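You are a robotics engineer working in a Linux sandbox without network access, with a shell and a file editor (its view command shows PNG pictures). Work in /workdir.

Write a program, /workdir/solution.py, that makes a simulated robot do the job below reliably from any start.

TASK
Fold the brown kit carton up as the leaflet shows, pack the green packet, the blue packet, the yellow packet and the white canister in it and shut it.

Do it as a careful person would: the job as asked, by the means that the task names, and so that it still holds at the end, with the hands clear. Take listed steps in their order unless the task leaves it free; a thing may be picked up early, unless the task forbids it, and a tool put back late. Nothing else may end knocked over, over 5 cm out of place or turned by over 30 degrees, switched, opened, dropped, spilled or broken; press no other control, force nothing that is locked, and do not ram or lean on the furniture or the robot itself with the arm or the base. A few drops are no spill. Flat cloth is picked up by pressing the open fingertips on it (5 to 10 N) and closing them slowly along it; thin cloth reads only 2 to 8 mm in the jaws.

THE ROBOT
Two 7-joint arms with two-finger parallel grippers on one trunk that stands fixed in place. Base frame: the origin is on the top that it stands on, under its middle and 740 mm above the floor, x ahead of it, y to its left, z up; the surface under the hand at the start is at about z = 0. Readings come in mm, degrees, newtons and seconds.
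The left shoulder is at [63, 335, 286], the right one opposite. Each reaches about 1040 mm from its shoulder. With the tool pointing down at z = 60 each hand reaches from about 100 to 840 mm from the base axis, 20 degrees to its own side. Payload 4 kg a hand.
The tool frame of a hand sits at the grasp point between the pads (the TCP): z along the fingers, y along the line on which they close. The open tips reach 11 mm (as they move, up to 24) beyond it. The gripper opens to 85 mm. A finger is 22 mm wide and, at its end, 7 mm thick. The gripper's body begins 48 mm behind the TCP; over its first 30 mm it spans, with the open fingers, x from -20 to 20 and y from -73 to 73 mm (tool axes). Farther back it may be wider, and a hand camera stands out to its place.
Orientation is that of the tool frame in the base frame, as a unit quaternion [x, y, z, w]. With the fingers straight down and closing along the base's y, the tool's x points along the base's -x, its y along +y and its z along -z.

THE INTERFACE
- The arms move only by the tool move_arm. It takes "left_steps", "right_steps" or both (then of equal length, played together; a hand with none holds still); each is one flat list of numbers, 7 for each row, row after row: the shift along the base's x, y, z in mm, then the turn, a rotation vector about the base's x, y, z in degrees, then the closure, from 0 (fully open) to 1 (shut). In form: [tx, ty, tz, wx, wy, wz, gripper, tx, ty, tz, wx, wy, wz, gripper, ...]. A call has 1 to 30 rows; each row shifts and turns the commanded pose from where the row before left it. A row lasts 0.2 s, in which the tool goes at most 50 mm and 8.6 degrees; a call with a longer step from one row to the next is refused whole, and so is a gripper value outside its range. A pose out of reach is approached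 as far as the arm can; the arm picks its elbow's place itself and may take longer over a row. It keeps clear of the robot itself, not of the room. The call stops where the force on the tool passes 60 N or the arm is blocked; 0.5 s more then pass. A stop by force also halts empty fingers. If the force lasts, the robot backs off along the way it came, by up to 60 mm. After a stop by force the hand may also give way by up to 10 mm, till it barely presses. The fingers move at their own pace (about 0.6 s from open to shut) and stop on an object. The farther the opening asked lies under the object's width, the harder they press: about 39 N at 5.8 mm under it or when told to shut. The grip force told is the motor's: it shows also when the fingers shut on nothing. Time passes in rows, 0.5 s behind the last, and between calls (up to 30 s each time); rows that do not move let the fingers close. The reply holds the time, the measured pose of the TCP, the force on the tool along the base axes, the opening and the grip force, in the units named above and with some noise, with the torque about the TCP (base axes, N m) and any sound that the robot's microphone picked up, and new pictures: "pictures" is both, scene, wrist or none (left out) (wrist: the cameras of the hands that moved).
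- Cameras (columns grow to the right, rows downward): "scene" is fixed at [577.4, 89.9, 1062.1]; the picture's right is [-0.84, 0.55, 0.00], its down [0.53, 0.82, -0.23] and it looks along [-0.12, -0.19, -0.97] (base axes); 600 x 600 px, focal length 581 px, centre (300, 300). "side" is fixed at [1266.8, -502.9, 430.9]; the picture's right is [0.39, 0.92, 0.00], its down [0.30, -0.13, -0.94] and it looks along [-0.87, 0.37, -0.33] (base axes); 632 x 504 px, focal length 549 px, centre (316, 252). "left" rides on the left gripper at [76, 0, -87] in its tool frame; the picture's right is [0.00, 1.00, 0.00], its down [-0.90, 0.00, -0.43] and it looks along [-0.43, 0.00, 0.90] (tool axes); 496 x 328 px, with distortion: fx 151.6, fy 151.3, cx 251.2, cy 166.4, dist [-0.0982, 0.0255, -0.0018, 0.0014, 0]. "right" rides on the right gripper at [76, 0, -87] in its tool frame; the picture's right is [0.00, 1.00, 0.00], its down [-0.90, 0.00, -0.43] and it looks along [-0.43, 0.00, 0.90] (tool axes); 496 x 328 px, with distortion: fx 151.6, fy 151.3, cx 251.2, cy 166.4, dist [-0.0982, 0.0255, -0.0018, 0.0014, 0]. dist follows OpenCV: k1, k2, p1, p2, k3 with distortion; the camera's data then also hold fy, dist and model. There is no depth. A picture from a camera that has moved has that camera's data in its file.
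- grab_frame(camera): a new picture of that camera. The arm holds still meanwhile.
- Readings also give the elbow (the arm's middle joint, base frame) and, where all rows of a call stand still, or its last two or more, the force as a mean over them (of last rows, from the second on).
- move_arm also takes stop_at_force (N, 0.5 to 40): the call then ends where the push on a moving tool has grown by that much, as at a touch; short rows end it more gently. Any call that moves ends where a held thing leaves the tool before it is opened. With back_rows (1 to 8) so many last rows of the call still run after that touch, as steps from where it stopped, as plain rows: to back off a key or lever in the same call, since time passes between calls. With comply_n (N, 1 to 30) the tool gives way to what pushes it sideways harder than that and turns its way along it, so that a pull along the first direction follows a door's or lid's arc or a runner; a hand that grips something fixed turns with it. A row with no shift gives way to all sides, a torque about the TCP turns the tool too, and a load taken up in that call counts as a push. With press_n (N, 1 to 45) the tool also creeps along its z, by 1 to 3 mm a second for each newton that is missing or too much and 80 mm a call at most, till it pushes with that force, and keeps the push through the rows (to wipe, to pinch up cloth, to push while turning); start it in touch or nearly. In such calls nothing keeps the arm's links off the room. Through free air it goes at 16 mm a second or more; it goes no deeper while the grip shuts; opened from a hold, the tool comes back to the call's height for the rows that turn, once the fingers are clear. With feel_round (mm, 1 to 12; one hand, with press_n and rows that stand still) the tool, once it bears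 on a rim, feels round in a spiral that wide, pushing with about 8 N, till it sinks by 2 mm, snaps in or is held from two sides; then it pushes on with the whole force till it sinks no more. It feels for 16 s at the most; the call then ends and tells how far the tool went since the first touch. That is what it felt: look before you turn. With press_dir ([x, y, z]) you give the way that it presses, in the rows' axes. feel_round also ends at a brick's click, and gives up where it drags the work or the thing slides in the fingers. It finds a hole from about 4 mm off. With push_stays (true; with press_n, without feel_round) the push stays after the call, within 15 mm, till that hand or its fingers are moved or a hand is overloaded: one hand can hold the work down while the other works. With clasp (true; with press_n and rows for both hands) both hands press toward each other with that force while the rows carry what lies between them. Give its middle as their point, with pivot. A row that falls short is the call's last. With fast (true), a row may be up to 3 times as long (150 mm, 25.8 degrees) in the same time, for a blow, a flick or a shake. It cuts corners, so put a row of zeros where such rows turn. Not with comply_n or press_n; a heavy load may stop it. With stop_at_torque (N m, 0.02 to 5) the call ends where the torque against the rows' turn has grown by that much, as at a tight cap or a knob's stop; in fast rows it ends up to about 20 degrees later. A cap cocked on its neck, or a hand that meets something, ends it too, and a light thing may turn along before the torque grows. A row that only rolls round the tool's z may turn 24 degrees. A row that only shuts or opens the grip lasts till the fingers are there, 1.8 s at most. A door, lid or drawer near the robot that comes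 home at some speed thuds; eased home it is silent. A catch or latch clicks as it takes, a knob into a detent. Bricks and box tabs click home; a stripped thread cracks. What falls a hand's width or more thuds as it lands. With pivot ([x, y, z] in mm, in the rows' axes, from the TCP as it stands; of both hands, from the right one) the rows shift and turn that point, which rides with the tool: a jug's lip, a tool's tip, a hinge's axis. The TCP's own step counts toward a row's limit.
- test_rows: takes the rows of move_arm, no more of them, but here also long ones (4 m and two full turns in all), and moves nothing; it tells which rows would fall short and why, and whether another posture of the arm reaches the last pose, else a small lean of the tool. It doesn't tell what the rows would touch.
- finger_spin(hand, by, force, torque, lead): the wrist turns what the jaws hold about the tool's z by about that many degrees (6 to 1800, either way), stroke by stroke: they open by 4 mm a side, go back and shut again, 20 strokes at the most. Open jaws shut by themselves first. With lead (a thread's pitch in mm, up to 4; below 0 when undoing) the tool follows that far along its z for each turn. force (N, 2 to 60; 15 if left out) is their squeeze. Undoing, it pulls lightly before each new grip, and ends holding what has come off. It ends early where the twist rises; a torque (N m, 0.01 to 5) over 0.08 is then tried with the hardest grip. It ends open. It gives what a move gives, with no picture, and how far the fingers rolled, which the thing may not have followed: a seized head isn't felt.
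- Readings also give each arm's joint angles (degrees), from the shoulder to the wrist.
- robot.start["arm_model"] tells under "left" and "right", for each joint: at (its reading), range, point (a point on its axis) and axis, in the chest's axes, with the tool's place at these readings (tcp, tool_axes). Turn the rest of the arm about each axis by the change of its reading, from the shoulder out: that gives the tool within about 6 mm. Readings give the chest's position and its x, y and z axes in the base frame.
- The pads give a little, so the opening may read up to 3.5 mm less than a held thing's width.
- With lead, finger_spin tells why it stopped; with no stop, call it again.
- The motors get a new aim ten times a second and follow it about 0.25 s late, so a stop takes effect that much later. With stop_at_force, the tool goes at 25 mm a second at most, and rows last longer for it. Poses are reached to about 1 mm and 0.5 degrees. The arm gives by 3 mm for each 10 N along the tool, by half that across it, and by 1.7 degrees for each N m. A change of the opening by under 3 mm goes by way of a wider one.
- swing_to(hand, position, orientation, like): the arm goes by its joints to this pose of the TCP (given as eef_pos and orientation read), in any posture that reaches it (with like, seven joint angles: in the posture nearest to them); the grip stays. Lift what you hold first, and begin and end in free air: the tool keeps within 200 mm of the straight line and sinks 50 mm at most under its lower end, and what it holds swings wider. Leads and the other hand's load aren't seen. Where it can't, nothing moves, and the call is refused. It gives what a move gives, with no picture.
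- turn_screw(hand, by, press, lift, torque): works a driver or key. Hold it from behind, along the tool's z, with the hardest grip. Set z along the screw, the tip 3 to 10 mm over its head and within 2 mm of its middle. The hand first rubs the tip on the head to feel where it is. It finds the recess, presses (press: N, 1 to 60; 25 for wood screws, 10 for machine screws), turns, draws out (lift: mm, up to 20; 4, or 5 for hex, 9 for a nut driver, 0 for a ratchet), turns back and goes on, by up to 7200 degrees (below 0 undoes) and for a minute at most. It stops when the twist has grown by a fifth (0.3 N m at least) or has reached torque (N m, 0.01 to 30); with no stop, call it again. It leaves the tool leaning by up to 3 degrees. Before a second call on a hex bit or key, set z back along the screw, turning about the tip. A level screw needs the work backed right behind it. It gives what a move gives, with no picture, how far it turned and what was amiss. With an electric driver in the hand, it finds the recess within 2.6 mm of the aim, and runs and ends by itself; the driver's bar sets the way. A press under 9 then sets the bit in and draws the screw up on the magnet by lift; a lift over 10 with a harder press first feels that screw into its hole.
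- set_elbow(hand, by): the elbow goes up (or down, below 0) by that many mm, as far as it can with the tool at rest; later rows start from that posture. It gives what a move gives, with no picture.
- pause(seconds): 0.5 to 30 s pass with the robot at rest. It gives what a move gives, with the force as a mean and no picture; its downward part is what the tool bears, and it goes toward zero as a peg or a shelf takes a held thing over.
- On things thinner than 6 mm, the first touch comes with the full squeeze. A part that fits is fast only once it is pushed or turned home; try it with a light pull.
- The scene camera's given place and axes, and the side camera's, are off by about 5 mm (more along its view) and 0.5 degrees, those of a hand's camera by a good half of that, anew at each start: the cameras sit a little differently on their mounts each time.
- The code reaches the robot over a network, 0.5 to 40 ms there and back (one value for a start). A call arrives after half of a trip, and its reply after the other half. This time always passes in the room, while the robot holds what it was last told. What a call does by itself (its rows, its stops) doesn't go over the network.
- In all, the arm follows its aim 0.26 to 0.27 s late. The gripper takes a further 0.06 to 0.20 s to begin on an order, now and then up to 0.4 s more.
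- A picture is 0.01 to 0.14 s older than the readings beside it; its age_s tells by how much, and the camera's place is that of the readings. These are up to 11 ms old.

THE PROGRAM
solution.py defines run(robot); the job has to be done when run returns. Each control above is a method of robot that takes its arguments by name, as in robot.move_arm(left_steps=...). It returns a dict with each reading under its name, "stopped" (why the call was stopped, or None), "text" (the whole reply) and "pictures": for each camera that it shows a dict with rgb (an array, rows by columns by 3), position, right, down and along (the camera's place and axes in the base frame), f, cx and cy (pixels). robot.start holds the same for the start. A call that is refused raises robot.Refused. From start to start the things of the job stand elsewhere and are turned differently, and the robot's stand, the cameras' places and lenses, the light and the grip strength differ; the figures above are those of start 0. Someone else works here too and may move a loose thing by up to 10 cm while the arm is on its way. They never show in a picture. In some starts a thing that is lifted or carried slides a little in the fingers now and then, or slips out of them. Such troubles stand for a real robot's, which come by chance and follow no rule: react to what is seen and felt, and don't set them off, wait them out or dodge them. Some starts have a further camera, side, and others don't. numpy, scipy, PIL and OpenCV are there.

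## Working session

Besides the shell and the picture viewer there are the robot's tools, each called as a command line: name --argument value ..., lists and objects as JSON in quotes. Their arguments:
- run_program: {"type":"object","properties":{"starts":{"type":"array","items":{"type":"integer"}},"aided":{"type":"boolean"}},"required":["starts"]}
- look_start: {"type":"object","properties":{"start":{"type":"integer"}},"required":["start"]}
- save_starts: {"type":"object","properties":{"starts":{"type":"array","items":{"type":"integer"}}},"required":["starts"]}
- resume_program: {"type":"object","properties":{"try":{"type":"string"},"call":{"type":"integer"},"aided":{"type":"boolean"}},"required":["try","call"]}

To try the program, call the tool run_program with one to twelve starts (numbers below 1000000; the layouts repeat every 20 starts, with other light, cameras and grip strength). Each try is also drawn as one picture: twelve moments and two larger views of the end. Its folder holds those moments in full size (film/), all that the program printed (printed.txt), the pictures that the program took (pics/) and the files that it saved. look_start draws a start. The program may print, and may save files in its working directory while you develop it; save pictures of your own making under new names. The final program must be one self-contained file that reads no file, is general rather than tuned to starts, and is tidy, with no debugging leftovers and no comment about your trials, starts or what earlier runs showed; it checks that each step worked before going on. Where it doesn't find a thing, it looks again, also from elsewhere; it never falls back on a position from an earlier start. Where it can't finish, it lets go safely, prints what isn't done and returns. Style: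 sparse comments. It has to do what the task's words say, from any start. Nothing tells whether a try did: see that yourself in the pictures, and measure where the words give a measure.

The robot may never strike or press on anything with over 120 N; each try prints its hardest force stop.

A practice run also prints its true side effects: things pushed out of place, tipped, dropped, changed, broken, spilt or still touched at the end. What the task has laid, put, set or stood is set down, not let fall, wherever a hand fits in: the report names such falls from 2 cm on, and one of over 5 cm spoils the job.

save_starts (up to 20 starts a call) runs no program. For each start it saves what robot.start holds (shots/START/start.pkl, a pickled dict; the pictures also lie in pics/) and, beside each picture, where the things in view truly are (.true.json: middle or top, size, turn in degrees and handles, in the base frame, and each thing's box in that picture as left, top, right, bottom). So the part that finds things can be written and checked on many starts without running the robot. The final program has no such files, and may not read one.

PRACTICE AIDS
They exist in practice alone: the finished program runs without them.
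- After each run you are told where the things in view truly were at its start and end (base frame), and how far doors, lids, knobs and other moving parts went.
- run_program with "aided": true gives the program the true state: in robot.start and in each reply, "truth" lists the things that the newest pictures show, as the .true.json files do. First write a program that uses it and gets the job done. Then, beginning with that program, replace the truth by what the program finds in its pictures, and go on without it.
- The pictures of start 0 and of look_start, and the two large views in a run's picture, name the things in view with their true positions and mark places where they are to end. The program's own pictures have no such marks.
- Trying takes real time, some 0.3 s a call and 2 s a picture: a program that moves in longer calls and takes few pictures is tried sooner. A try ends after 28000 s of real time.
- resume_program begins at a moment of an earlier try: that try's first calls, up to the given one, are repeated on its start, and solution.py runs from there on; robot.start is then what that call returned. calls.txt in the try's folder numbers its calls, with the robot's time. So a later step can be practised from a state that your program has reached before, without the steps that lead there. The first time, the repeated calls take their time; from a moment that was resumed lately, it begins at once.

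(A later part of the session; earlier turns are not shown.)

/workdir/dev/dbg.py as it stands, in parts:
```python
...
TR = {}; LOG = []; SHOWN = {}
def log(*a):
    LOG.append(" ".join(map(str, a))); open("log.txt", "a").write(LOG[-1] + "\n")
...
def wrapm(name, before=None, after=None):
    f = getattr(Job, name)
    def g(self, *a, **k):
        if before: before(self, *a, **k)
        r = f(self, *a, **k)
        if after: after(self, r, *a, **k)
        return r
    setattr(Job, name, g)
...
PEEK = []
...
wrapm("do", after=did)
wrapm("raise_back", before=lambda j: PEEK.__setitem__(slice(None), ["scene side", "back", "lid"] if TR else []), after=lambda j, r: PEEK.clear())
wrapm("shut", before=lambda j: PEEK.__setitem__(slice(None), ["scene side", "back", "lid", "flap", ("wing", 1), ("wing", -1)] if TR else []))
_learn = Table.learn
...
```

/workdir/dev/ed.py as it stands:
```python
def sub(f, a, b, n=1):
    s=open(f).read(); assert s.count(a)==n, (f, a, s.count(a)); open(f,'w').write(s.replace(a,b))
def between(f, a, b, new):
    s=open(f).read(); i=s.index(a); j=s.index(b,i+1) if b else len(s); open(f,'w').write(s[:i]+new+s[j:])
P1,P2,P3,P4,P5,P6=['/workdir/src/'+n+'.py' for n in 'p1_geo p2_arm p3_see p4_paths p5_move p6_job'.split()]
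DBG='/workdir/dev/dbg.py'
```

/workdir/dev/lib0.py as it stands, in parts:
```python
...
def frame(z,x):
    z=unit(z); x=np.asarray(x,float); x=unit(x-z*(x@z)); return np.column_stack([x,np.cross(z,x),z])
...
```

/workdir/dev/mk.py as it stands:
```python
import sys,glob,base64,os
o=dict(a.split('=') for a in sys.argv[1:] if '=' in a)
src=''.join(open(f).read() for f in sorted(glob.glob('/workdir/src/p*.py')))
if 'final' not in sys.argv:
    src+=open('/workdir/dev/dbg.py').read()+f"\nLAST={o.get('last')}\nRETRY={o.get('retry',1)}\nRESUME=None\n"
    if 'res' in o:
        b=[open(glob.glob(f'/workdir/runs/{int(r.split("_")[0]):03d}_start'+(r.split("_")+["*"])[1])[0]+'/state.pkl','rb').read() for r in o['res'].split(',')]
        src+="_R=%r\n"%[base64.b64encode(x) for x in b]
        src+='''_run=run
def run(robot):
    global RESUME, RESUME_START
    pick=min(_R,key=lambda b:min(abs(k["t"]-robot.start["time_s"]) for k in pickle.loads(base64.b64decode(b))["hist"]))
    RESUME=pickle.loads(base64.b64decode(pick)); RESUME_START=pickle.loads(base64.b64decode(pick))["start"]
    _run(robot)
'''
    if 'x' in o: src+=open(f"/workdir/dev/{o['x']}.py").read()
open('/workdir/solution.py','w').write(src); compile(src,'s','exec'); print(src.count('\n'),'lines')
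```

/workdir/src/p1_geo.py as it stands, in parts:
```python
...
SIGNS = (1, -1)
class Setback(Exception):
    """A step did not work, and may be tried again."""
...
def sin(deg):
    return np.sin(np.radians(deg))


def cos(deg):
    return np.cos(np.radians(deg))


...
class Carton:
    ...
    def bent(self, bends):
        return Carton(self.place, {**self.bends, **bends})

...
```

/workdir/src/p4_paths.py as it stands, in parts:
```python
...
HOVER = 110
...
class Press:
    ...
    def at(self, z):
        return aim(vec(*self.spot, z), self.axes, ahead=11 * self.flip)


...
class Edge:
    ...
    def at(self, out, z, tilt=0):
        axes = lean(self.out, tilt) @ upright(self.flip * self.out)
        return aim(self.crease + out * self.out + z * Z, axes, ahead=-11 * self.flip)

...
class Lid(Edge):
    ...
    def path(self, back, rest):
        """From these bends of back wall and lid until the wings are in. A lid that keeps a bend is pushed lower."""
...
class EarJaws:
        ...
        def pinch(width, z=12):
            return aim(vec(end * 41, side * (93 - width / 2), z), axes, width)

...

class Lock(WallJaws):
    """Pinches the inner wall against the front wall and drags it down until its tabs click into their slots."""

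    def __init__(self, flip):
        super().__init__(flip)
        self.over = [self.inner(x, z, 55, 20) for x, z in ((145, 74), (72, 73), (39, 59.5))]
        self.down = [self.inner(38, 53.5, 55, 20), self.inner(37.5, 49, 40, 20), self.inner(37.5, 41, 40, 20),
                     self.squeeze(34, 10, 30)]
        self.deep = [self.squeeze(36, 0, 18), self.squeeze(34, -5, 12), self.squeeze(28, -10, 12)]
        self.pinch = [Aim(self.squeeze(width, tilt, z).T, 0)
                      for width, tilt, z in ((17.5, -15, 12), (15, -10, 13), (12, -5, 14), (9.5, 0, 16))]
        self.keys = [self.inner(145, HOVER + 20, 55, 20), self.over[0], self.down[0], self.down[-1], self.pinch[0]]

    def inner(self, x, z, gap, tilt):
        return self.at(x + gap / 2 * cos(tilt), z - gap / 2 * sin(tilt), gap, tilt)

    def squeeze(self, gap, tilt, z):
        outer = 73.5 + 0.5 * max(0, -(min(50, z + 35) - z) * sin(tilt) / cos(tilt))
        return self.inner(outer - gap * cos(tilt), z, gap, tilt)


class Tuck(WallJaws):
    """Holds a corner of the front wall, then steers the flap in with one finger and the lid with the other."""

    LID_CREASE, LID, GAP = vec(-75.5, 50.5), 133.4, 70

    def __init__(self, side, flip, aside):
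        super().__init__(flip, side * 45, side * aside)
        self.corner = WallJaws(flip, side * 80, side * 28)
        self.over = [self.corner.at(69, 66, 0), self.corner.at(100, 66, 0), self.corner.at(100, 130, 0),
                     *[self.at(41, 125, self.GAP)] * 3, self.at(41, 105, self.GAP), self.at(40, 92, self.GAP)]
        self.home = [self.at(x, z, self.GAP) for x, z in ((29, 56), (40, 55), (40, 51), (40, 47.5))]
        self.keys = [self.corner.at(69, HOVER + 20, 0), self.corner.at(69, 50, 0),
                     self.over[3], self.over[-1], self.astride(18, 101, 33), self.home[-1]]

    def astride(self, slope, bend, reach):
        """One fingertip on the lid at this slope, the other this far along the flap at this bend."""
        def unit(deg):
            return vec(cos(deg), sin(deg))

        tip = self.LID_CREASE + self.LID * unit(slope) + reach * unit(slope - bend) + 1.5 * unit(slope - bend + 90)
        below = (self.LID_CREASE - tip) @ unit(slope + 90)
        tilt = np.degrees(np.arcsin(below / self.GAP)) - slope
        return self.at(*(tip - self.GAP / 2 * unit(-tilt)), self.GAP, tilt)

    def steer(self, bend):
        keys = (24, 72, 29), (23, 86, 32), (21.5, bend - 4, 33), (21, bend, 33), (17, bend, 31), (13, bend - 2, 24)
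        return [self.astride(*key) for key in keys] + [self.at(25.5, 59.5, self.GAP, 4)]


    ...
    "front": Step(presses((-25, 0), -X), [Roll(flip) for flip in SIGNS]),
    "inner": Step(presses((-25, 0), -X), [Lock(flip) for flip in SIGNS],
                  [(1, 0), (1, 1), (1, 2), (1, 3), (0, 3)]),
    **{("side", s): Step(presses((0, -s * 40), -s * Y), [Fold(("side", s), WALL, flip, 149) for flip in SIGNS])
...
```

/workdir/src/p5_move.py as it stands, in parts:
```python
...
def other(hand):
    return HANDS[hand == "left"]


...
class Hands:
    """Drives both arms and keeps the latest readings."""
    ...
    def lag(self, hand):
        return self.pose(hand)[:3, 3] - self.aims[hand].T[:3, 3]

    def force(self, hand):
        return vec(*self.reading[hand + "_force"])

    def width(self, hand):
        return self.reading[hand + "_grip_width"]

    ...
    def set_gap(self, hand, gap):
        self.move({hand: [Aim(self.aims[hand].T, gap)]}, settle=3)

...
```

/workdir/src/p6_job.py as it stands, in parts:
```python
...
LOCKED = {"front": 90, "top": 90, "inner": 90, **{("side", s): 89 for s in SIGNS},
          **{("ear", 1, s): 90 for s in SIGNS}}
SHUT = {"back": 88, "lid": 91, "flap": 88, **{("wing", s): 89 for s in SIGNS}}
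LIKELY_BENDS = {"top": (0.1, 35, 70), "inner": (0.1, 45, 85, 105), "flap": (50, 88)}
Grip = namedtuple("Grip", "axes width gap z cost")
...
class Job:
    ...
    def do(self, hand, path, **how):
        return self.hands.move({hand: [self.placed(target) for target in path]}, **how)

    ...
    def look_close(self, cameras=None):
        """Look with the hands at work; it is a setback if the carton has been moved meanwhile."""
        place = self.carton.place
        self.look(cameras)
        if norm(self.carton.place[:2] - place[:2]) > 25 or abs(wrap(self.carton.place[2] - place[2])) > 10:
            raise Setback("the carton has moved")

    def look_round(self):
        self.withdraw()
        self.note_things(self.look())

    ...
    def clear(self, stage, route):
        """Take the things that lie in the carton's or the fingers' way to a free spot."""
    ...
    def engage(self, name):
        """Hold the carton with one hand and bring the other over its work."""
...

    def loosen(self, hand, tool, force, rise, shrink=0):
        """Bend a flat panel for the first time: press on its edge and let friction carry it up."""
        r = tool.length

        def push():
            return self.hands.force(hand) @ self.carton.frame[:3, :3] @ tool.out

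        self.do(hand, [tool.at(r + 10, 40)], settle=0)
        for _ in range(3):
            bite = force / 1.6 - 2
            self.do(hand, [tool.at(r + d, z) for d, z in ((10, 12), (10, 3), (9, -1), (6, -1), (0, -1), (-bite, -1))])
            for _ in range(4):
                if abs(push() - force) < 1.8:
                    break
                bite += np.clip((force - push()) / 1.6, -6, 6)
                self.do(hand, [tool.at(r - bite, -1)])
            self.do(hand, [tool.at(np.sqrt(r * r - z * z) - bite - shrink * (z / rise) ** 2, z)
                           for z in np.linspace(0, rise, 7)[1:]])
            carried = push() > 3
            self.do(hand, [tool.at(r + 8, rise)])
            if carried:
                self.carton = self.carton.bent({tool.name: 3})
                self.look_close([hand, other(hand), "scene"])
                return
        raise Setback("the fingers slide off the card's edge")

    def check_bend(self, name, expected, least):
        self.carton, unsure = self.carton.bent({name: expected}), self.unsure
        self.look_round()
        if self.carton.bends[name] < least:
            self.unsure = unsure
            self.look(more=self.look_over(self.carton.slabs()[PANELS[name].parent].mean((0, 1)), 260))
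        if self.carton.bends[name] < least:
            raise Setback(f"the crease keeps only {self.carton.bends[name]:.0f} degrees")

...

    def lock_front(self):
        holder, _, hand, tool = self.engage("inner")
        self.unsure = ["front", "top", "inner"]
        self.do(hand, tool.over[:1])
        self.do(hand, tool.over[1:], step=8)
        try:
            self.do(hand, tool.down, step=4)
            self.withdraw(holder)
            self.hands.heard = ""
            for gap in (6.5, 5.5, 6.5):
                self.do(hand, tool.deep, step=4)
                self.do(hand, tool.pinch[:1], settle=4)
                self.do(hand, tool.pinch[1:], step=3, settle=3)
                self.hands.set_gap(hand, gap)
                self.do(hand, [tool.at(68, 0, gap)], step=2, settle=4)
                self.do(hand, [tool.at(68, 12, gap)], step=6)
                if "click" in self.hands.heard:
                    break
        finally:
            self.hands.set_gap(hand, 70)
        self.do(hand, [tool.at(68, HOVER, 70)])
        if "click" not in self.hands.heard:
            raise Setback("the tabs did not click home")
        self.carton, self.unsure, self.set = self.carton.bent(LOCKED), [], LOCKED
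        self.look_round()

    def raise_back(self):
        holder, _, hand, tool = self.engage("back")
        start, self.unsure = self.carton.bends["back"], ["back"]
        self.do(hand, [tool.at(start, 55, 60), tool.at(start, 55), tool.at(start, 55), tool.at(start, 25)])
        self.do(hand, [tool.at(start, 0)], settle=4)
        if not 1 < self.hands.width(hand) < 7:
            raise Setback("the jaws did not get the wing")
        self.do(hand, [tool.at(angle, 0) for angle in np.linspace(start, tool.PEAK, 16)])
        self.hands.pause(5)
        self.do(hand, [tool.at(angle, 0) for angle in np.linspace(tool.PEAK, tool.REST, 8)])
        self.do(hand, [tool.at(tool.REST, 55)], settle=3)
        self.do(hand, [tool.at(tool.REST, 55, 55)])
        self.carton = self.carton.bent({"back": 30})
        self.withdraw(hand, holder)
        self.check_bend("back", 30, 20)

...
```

```bash
cd /workdir; for s in 204 212; do awk '/^STEP 7/{f=1} /^STEP 9/{f=0} f' runs/055_start$s/log.txt | grep -v "things\|  !.*changed by" | cut -c1-170 | head -42; echo; done
```

```text
STEP 7 call 313 t=640 real=675 raising the front wall
  317 652s look a0.94 [415.  83. 327.] err [1.8 1.1 0.5] s-=86/84
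      do 318 l [-13.1   1.    3.5] F [-5.  5. 37.] w0.3 q3 -50>-29 q6 22
  325 665s look a0.96 [415.  83. 327.] err [0.6 1.9 0.5]
  engage left right Press F [-2.  7. 37.]
      do 326 r [198.5  -2.1  38.6] F [-1. -0.  0.] w0.2 q3 0>-0 q6 58 oF [-5.  5. 37.]
      do 327 r [185.3  -1.   -1.2] F [ 5. -1. -0.] w0.2 q3 0>-0 q6 52 oF [-4.  4. 37.]
      do 328 r [185.1  -1.    0.4] F [10. -0. -1.] w0.2 q3 0>-1 q6 52 oF [-5.  4. 36.]
      do 329 r [167.9  -0.8  50.5] F [ 7. -2.  3.] w0.2 q3 0>-1 q6 57 oF [-5.  4. 37.]
      do 330 r [194.2   1.1  48.5] F [ 0.  0. -0.] w0.2 q3 0>-0 q6 59 oF [-5.  5. 36.]
  333 675s look a0.93 [414.  83. 327.] err [0.7 1.5 0.5]
      do 335 r [46.9  0.4 61.8] F [ 3. -1.  9.] w0.2 q3 0>11 q6 66 oF [-4.  5. 37.]
      do 337 r [125.1  -0.  115.1] F [-1.  0.  1.] w0.2 q3 0>10 q6 82 oF [-5.  4. 36.]
  346 709s look a0.97 [413.  82. 327.] err [0.5 0.8 0.4] fr=48/51 to=34/31 in=5/1 s-=92/84
STEP 8 call 346 t=709 real=746 locking the front wall
  350 720s look a0.96 [413.  82. 327.] err [0.9 1.  0.4] fr=51/51 to=31/31 in=2/1 s-=84/84
      do 351 l [-16.8   6.    6. ] F [-6.  1. 40.] w0.3 q3 -1>32 q6 -4
  358 733s look a0.97 [413.  82. 327.] err [ 0.1 -0.3  0.3] in=-1/1 s-=87/84
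  engage left right Press F [-5.  4. 42.]
      do 359 r [170.   -2.8  64.1] F [0. 1. 0.] w55.2 q3 2>3 q6 77 oF [-6.  0. 41.]
      do 360 r [64.4 -0.6 52.7] F [1. 0. 2.] w57.2 q3 2>3 q6 65 oF [-6.  1. 41.]
      do 361 r [55.9  1.1 35. ] F [-0. -4. 10.] w39.1 q3 2>-1 q6 56 oF [-6.  1. 41.]
      do 365 r [60.4  2.1 22.1] F [-1. -0. 10.] w41.1 q3 2>-14 q6 45
      do 366 r [66.3  1.9 21.1] F [-2. -1. 10.] w43.5 q3 2>-18 q6 43
      do 367 r [67.1  1.2 24.5] F [-2.  1. 12.] w37.1 q3 2>-7 q6 49
      do 369 r [67.   2.4  9.4] F [-1. -1. 12.] w47.2 q3 2>-7 q6 46
      do 370 r [68.6 -0.6 14.2] F [-0.  0. -0.] w46.8 q3 2>-7 q6 48
      do 371 r [62.6 -1.3 17.2] F [-0.  0.  0.] w48.6 q3 2>-14 q6 44
      do 372 r [69.8 -1.2 17.9] F [0. 0. 2.] w50.2 q3 2>-17 q6 43
      do 373 r [68.6 -2.  18.8] F [-1.  1. -1.] w46.4 q3 2>-6 q6 48
      do 375 r [68.4  0.2  8. ] F [-2. -3. 11.] w47.7 q3 2>-6 q6 47
      do 376 r [67.7 -1.8 14.4] F [-1.  0. -1.] w47.7 q3 2>-6 q6 48
      do 377 r [61.9 -2.8 16.7] F [-1.  2.  1.] w48.4 q3 2>-13 q6 44
      do 378 r [69.  -2.6 18.2] F [1. 0. 1.] w50.6 q3 2>-17 q6 42
      do 379 r [69.5 -2.6 18.9] F [ 1. -0. -0.] w47.5 q3 2>-5 q6 48
      do 381 r [69.8 -1.8  8. ] F [ 1. -3.  8.] w47.5 q3 2>-5 q6 47
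      do 382 r [68.5 -0.7 14.7] F [-0.  0. -1.] w47.1 q3 2>-6 q6 48
      do 384 r [ 66.8   1.2 109.2] F [ 1.  0. -0.] w70.3 q3 2>-7 q6 60
PRINT Setback: the tabs did not click home
  391 809s look a0.94 [414.  78. 327.] err [1.3 1.5 0.2] to=72/58 in=108/35 s-=94/84
  395 821s look a0.94 [413.  78. 327.] err [0.8 1.2 0.3] to=51/58 in=111/35 s-=85/84
      do 396 l [-17.7   5.2   5.9] F [-10.   1.  43.] w0.3 q3 -25>-7 q6 21

STEP 7 call 217 t=442 real=527 raising the front wall
  222 454s look a0.96 [407. -24.  15.] err [ 0.7  0.3 -0.4] e++=85/87 e+-=85/88
      do 223 r [-15.5  -0.3   6.1] F [-10.  -5.  38.] w0.0 q3 27>5 q6 17
  229 463s look a1.00 [407. -23.  15.] err [ 0.6 -0.1 -0.4] e--=96/88
  engage right left Press F [-7. -8. 38.]
      do 230 l [195.1  -0.3  38.1] F [-0.  1.  0.] w0.0 q3 -25>-23 q6 62 oF [-8. -5. 37.]
      do 231 l [185.1  -0.2  -0.2] F [ 5. -0.  1.] w0.0 q3 -25>-23 q6 56 oF [-8. -5. 37.]
      do 232 l [185.1  -0.2   1.4] F [11. -2.  1.] w0.0 q3 -25>-23 q6 55 oF [-8. -5. 37.]
      do 233 l [165.9  -0.2  52.1] F [ 7. -0.  2.] w0.0 q3 -25>-24 q6 59 oF [-8. -5. 37.]
      do 234 l [192.8  -0.7  49.1] F [ 1. -0. -0.] w0.0 q3 -25>-23 q6 63 oF [-10.  -4.  36.]
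  237 472s look a0.93 [406. -22.  15.] err [ 0.4  0.5 -0.3] to=0/5
      do 239 l [47.8 -0.5 62.2] F [ 3. -1.  7.] w0.0 q3 -25>-33 q6 73 oF [-8. -4. 37.]
      do 241 l [125.9   0.1 115.2] F [-0.  0. -0.] w0.0 q3 -25>-32 q6 94 oF [-7. -5. 37.]
  250 501s look a0.98 [407. -25.  14.] err [-0.8 -1.5 -0.6] fr=50/50 to=35/30 e++=89/87 e+-=92/88 e--=92/88
STEP 8 call 250 t=501 real=593 locking the front wall
  254 511s look a0.97 [407. -22.  15.] err [ 0.2  0.6 -0.4] in=-3/1
      do 255 r [-14.    0.2   6. ] F [-9. -5. 38.] w0.0 q3 25>4 q6 16
  262 523s look a0.96 [407. -22.  15.] err [ 0.6  0.8 -0.3]
  engage right left Press F [-6. -7. 39.]
      do 263 l [171.1   0.7  63.8] F [ 0. -0. -0.] w55.6 q3 -1>-2 q6 89 oF [-8. -4. 39.]
      do 264 l [64.6  0.8 52.3] F [ 2. -2.  3.] w57.9 q3 -1>-4 q6 71 oF [-8. -4. 39.]
      do 265 l [56.3  0.4 32.4] F [-0.  2.  9.] w37.2 q3 -1>0 q6 57 oF [-8. -5. 39.]
  ! 270 move_arm ['stopped in row 8 (left hand): the held thing left the tool; the commanded pose is now the measured one']
      do 271 l [62.  -0.3 15.7] F [1. 1. 5.] w29.7 q3 -1>12 q6 35
      do 272 l [65.9 -1.1 17.6] F [-1. -1.  7.] w30.2 q3 -1>15 q6 32
      do 273 l [68.  -0.6 17.2] F [1. 0. 6.] w15.1 q3 -1>4 q6 46
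  ! 275 move_arm ['heard: click, click']
      do 275 l [69.4 -1.7  7.8] F [ 0.  0. 13.] w9.1 q3 -1>4 q6 44
      do 276 l [67.6  0.5 11.1] F [-0. -0. -0.] w9.1 q3 -1>4 q6 45
      do 278 l [ 67.9   0.7 111.6] F [ 0. -0.  0.] w70.6 q3 -1>4 q6 57
  284 566s look a0.94 [408. -22.  15.] err [ 0.4 -1.1 -0.4] fr=90/89 to=90/84 in=90/95 s+=89/89 s-=89/89
```

```bash
cd /workdir; grep -H "heard" runs/05[345]_start*/log.txt | sed 's/runs.//; s/.log.txt//' | cut -c1-110 | awk '{print}' | head -60
```

```text
053_start101:  ! 338 move_arm ['heard: click, click']
053_start102:  ! 315 move_arm ['heard: click, click']
053_start103:  ! 333 move_arm ['heard: click, click']
053_start106:  ! 330 move_arm ['heard: click, click']
053_start107:  ! 283 move_arm ['heard: click, click']
053_start110:  ! 320 move_arm ['heard: click, click']
053_start117:  ! 313 move_arm ['heard: click, click']
055_start208:  ! 315 move_arm ['heard: click, click']
055_start209:  ! 345 move_arm ['heard: click, click']
055_start211:  ! 315 move_arm ['heard: click, click']
055_start212:  ! 275 move_arm ['heard: click, click']
055_start213:  ! 335 move_arm ['heard: click, click']
055_start214:  ! 345 swing_to ['heard: thud']
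055_start215:  ! 326 move_arm ['heard: click, click']
055_start216:  ! 292 move_arm ['heard: click, click']
055_start219:  ! 309 move_arm ['heard: click, click']
```

```bash
cd /workdir; python3 - <<'E'
import sys; sys.path.insert(0,'dev')
from ed import *
between(P4,"class Lock(","class Tuck(",'''class Lock(WallJaws):
    """One finger swings the inner wall in by its far edge while the other backs the front wall; then both pinch it."""

    def __init__(self, flip):
        super().__init__(flip)
        self.down = [self.inner(*key) for key in ((24, 50, 53, 9), (25.5, 40, 49, 6), (29.5, 30.5, 45, 5),
                                                  (36, 22.5, 38.5, 5))]
        self.pinch = [self.inner(*key) for key in ((43, 17, 31.5, 4), (48, 14, 26, 3), (53.5, 13.5, 20, 2),
                                                   (59, 14.5, 14, 1))] + [self.at(68.5, 16, 0)]
        self.keys = [self.inner(150, HOVER + 20, 62, 20), *self.over(False)[::3], *self.down[::3], self.pinch[-1]]

    def inner(self, x, z, gap, tilt):
        return self.at(x + gap / 2 * cos(tilt), z - gap / 2 * sin(tilt), gap, tilt)

    def over(self, bent):
        """Push the front wall upright by the inner wall, which hangs lower if it has been bent before."""
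        keys = ((115, 63), (88, 63), (60, 63), (34, 53)) if bent else ((150, 72), (95, 86), (50, 86), (33, 72), (26, 58))
        return [self.inner(x, z, 62, 20) for x, z in keys]


''')
sub(P4,'''[Lock(flip) for flip in SIGNS],
                  [(1, 0), (1, 1), (1, 2), (1, 3), (0, 3)]),''','''[Lock(flip) for flip in SIGNS]),''')
between(P6,"    def lock_front(","    def raise_back(",'''    def lock_front(self):
        _, _, hand, tool = self.engage("inner")
        over, self.unsure = tool.over(self.carton.bends["inner"] > 15), ["front", "top", "inner"]
        self.do(hand, over[:1])
        try:
            self.do(hand, over[1:], step=8)
            self.do(hand, tool.down, step=4)
            for gap in (6.5, 5.5, 6.5):
                self.do(hand, tool.pinch[:1], step=4)
                self.do(hand, tool.pinch[1:], step=2, settle=4)
                self.hands.set_gap(hand, gap)
                self.do(hand, [tool.at(68.5, 0, gap)], step=2, settle=4)
                self.do(hand, [tool.at(68.5, 12, gap)], step=6)
                if self.hands.heard.count("click") > 1:
                    break
        finally:
            self.hands.set_gap(hand, 50)
        self.do(hand, [tool.at(68, HOVER, 50)])
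        if self.hands.heard.count("click") < 2:
            raise Setback("the tabs did not click home")
        self.carton, self.unsure, self.set = self.carton.bent(LOCKED), [], LOCKED
        self.look_round()

''')
sub(P6,'"top": (0.1, 35, 70), "inner": (0.1, 45, 85, 105)','"top": (0.1, 32, 56, 72), "inner": (0.1, 35, 70, 105)')
open('dev/x_lock.py','w').write('''
_lock=Job.lock_front
_do=Job.do
def do1(self,hand,path,**k):
    if len(path)>1 and PEEK:
        for p in path: r=_do(self,hand,[p],**dict(k,settle=1))
        return r
    return _do(self,hand,path,**k)
_eng=Job.engage
def eng(self,n):
    PEEK.clear(); r=_eng(self,n); PEEK[:]=["scene side","front","top","inner"]; return r
Job.do=do1; Job.engage=eng
''')
E
python3 dev/mk.py last=9 res=55_204,55_205,55_202,55_208 x=x_lock; grep -h "^STEP 8" runs/055_start20[2458]/log.txt
```

```text
2051 lines
STEP 8 call 269 t=548 real=652 locking the front wall
STEP 8 call 346 t=709 real=746 locking the front wall
STEP 8 call 277 t=552 real=624 locking the front wall
STEP 8 call 254 t=510 real=603 locking the front wall
```

resume_program --try "055_start204" --call 346 --aided true

```text
start 204: the program ran to its end; ended at 773 s after 22 calls; force stops 0; side effects: none; picture: runs/056_start204/film.png
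truly, at the start (base frame, mm): brown kit carton middle [237.0, -229.0, 2.0], turned 59.0 degrees; green packet middle [311.0, -458.0, 9.0], turned -121.0 degrees; brown kit carton inside top [236.0, -228.0, 3.0], turned 59.0 degrees; blue packet middle [176.0, -436.0, 9.0], turned -70.0 degrees; yellow packet middle [297.0, -19.0, 9.0], turned 155.0 degrees; white canister middle [273.0, 42.0, 9.0], turned 87.0 degrees; brown kit carton right side middle [297.0, -130.0, 2.0], turned to 0.0 degrees (shut 90.0, open 0.0); brown kit carton right front ear middle [380.0, -180.0, 2.0], turned to -0.0 degrees (shut 90.0, open 0.0); brown kit carton right back ear middle [215.0, -81.0, 2.0], turned to 0.0 degrees (shut 90.0, open 0.0); brown kit carton front wall middle [320.0, -279.0, 2.0], turned to -0.0 degrees (shut 90.0, open 0.0); brown kit carton wall top middle [344.0, -293.0, 2.0], turned to -0.0 degrees (shut 90.0, open 0.0); brown kit carton inner wall middle [367.0, -307.0, 2.0], turned to -0.0 degrees (shut 90.0, open 0.0); brown kit carton back wall middle [154.0, -180.0, 2.0], turned to -0.0 degrees (shut 90.0, open 0.0); brown kit carton right lid wing middle [128.0, -41.0, 2.0], turned to 0.0 degrees (shut 90.0, open 0.0); brown kit carton left front ear middle [261.0, -379.0, 2.0], turned to -0.0 degrees (shut 90.0, open 0.0); brown kit carton lid middle [76.0, -133.0, 2.0], turned to -0.0 degrees (shut 90.0, open 0.0)
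truly, at the end (base frame, mm): brown kit carton middle [402.0, 95.0, 2.0], turned 66.0 degrees; green packet middle [311.0, -458.0, 9.0], turned -121.0 degrees; brown kit carton inside top [400.0, 96.0, 3.0], turned 66.0 degrees; blue packet middle [176.0, -436.0, 9.0], turned -70.0 degrees; yellow packet middle [224.0, -528.0, 9.0], turned 154.0 degrees; white canister middle [147.0, -577.0, 9.0], turned 87.0 degrees; carton leaflet middle [-34.0, -657.0, 133.0], turned 100.0 degrees
truly, parts that move: brown kit carton right side turns from 90 (shut) to 0 (open) degrees: 0 at the start, 0 to 143.9 on the way, 85.9 at the end; brown kit carton right front ear turns from 90 (shut) to 0 (open) degrees: -0 at the start, -21.6 to 122.5 on the way, 69.6 at the end; brown kit carton right back ear turns from 90 (shut) to 0 (open) degrees: 0 at the start, -21.6 to 161 on the way, 92.6 at the end; brown kit carton front wall turns from 90 (shut) to 0 (open) degrees: -0 at the start, -0 to -0 on the way, 0 at the end; brown kit carton wall top turns from 90 (shut) to 0 (open) degrees: -0 at the start, -0 to -0 on the way, -0 at the end; brown kit carton inner wall turns from 90 (shut) to 0 (open) degrees: -0 at the start, -0 to -0 on the way, -0 at the end; brown kit carton back wall turns from 90 (shut) to 0 (open) degrees: -0 at the start, -0 to 0.2 on the way, 0.1 at the end; brown kit carton right lid wing turns from 90 (shut) to 0 (open) degrees: 0 at the start, 0 to 0.1 on the way, 0.1 at the end
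Setback: the carton is not as expected
Setback: the carton is not as expected
Setback: the carton is not as expected
Setback: the carton is not as expected
FAILED 8 locking the front wall [] GiveUp('the carton is not as expected')
```

```bash
cd /workdir; cat runs/056_start204/log.txt | cut -c1-200; ls runs/056_start204; diff <(head -346 runs/055_start204/calls.txt) <(head -346 runs/056_start204/calls.txt) | head -20; wc -l runs/056_start204/calls.txt
```

```text
resumed 708.7 706.8
STEP 8 call 346 t=707 real=0 locking the front wall
PRINT Setback: the carton is not as expected
PRINT Setback: the carton is not as expected
PRINT Setback: the carton is not as expected
PRINT Setback: the carton is not as expected
PRINT FAILED 8 locking the front wall [] GiveUp('the carton is not as expected')
calls.txt
film
film.png
log.txt
pics
printed.txt
solution.py
state.pkl
122,136c122,136
< 122 273.7 s swing_to
< 123 276.1 s swing_to
< 124 278.5 s swing_to
< 125 280.9 s swing_to
< 126 282.6 s move_arm
< 127 284.0 s move_arm
< 128 286.1 s move_arm
< 129 287.3 s move_arm
< 130 289.8 s swing_to
< 131 292.4 s swing_to
< 132 294.9 s swing_to
< 133 297.2 s swing_to
< 134 299.9 s swing_to
< 135 302.6 s swing_to
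< 136 302.6 s grab_frame
---
> 122 273.9 s swing_to
> 123 276.3 s swing_to
> 124 278.7 s swing_to
368 runs/056_start204/calls.txt
```

View /workdir/runs/056_start204/film.png

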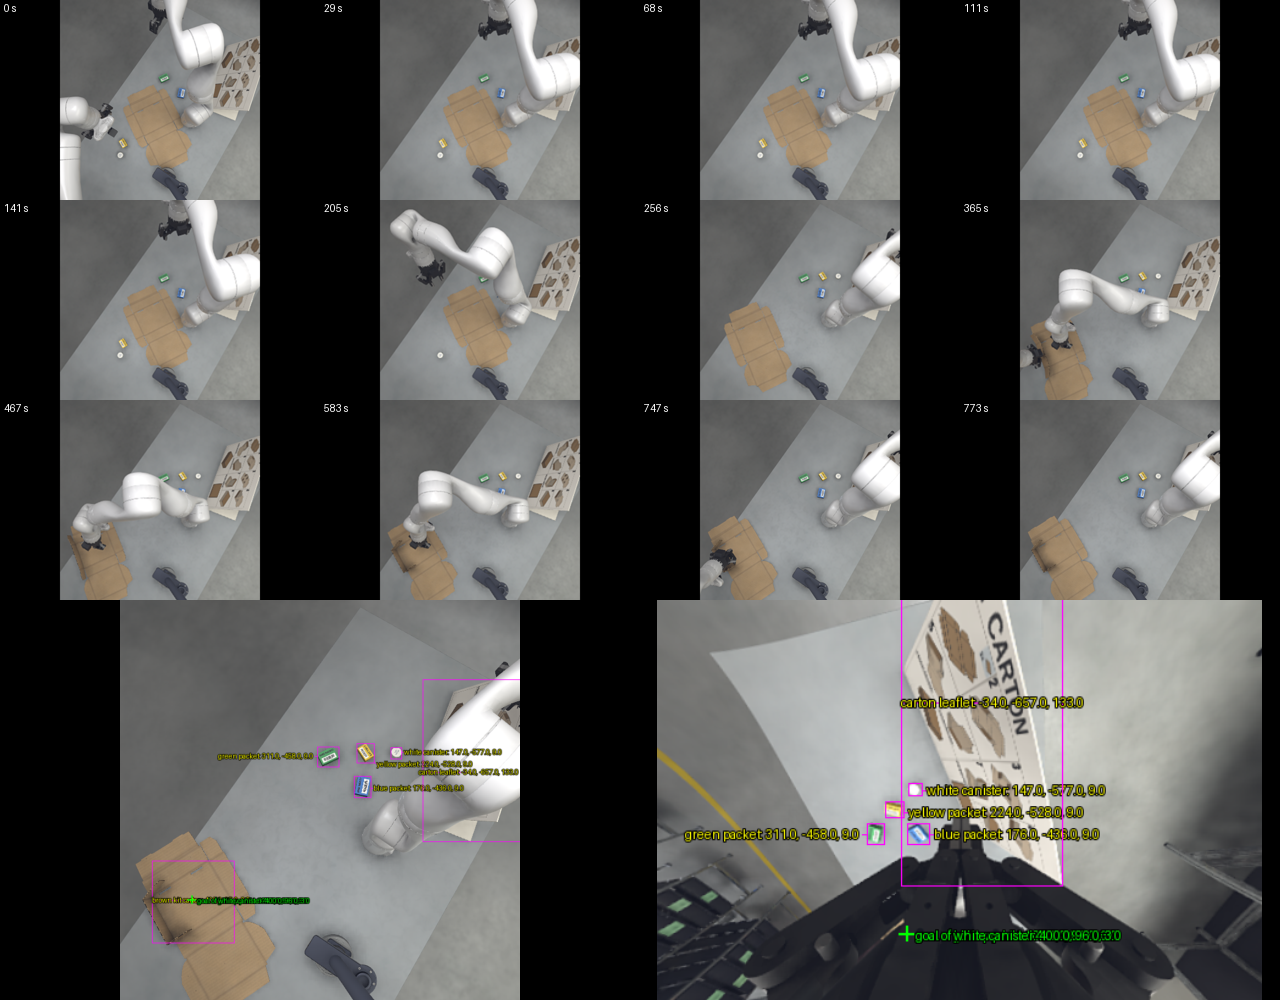

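```bash
cd /workdir; python3 - <<'E'
import sys; sys.path.insert(0,'dev')
from ed import *
between(P6,"    def loosen(","    def check_bend(",'''    def loosen(self, hand, tool, force, rise, shrink=0):
        """Bend a flat panel for the first time: press on its edge and let friction carry it up."""
        r, low = tool.length, -1

        def push():
            return self.hands.force(hand) @ self.carton.frame[:3, :3] @ tool.out

        self.do(hand, [tool.at(r + 10, 40)], settle=0)
        for again in range(3):
            if again:
                # Beyond the table's edge the card droops, and the fingers can go lower.
                self.do(hand, [tool.at(r + 10, 12), tool.at(r + 5, 5), tool.at(r + 5, -6)], settle=3)
                low = np.clip(self.hands.lag(hand)[2] - 6, -6, -1)
            bite = force / 1.6 - 2
            self.do(hand, [tool.at(r + d, z) for d, z in ((10, 12), (10, 3), (9, low), (6, low), (0, low), (-bite, low))])
            for _ in range(4):
                if abs(push() - force) < 1.8:
                    break
                bite += np.clip((force - push()) / 1.6, -6, 6)
                self.do(hand, [tool.at(r - bite, low)])
            self.do(hand, [tool.at(np.sqrt(r * r - z * z) - bite - shrink * (z / rise) ** 2, z)
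                           for z in np.linspace(0, rise, 7)[1:]])
            carried = push() > 3
            self.do(hand, [tool.at(r + 8, rise)])
            if carried:
                self.carton = self.carton.bent({tool.name: 3})
                self.look_close([hand, other(hand), "scene"])
                return
        raise Setback("the fingers slide off the card's edge")

''')
sub(DBG,'''wrapm("raise_back", before=lambda j: PEEK.__setitem__(slice(None), ["scene side", "back", "lid"] if TR else []), after=lambda j, r: PEEK.clear())
''','''wrapm("lock_front", before=lambda j: PEEK.__setitem__(slice(None), ["scene side", "front", "top", "inner"] if TR else []), after=lambda j, r: PEEK.clear())
_gap = Hands.set_gap
def set_gap(self, hand, gap):
    _gap(self, hand, gap)
    if gap == 0: log("      do shut", self.n, hand, self.width(hand))
Hands.set_gap = set_gap
''')
E
python3 dev/mk.py
```

```text
2041 lines
```

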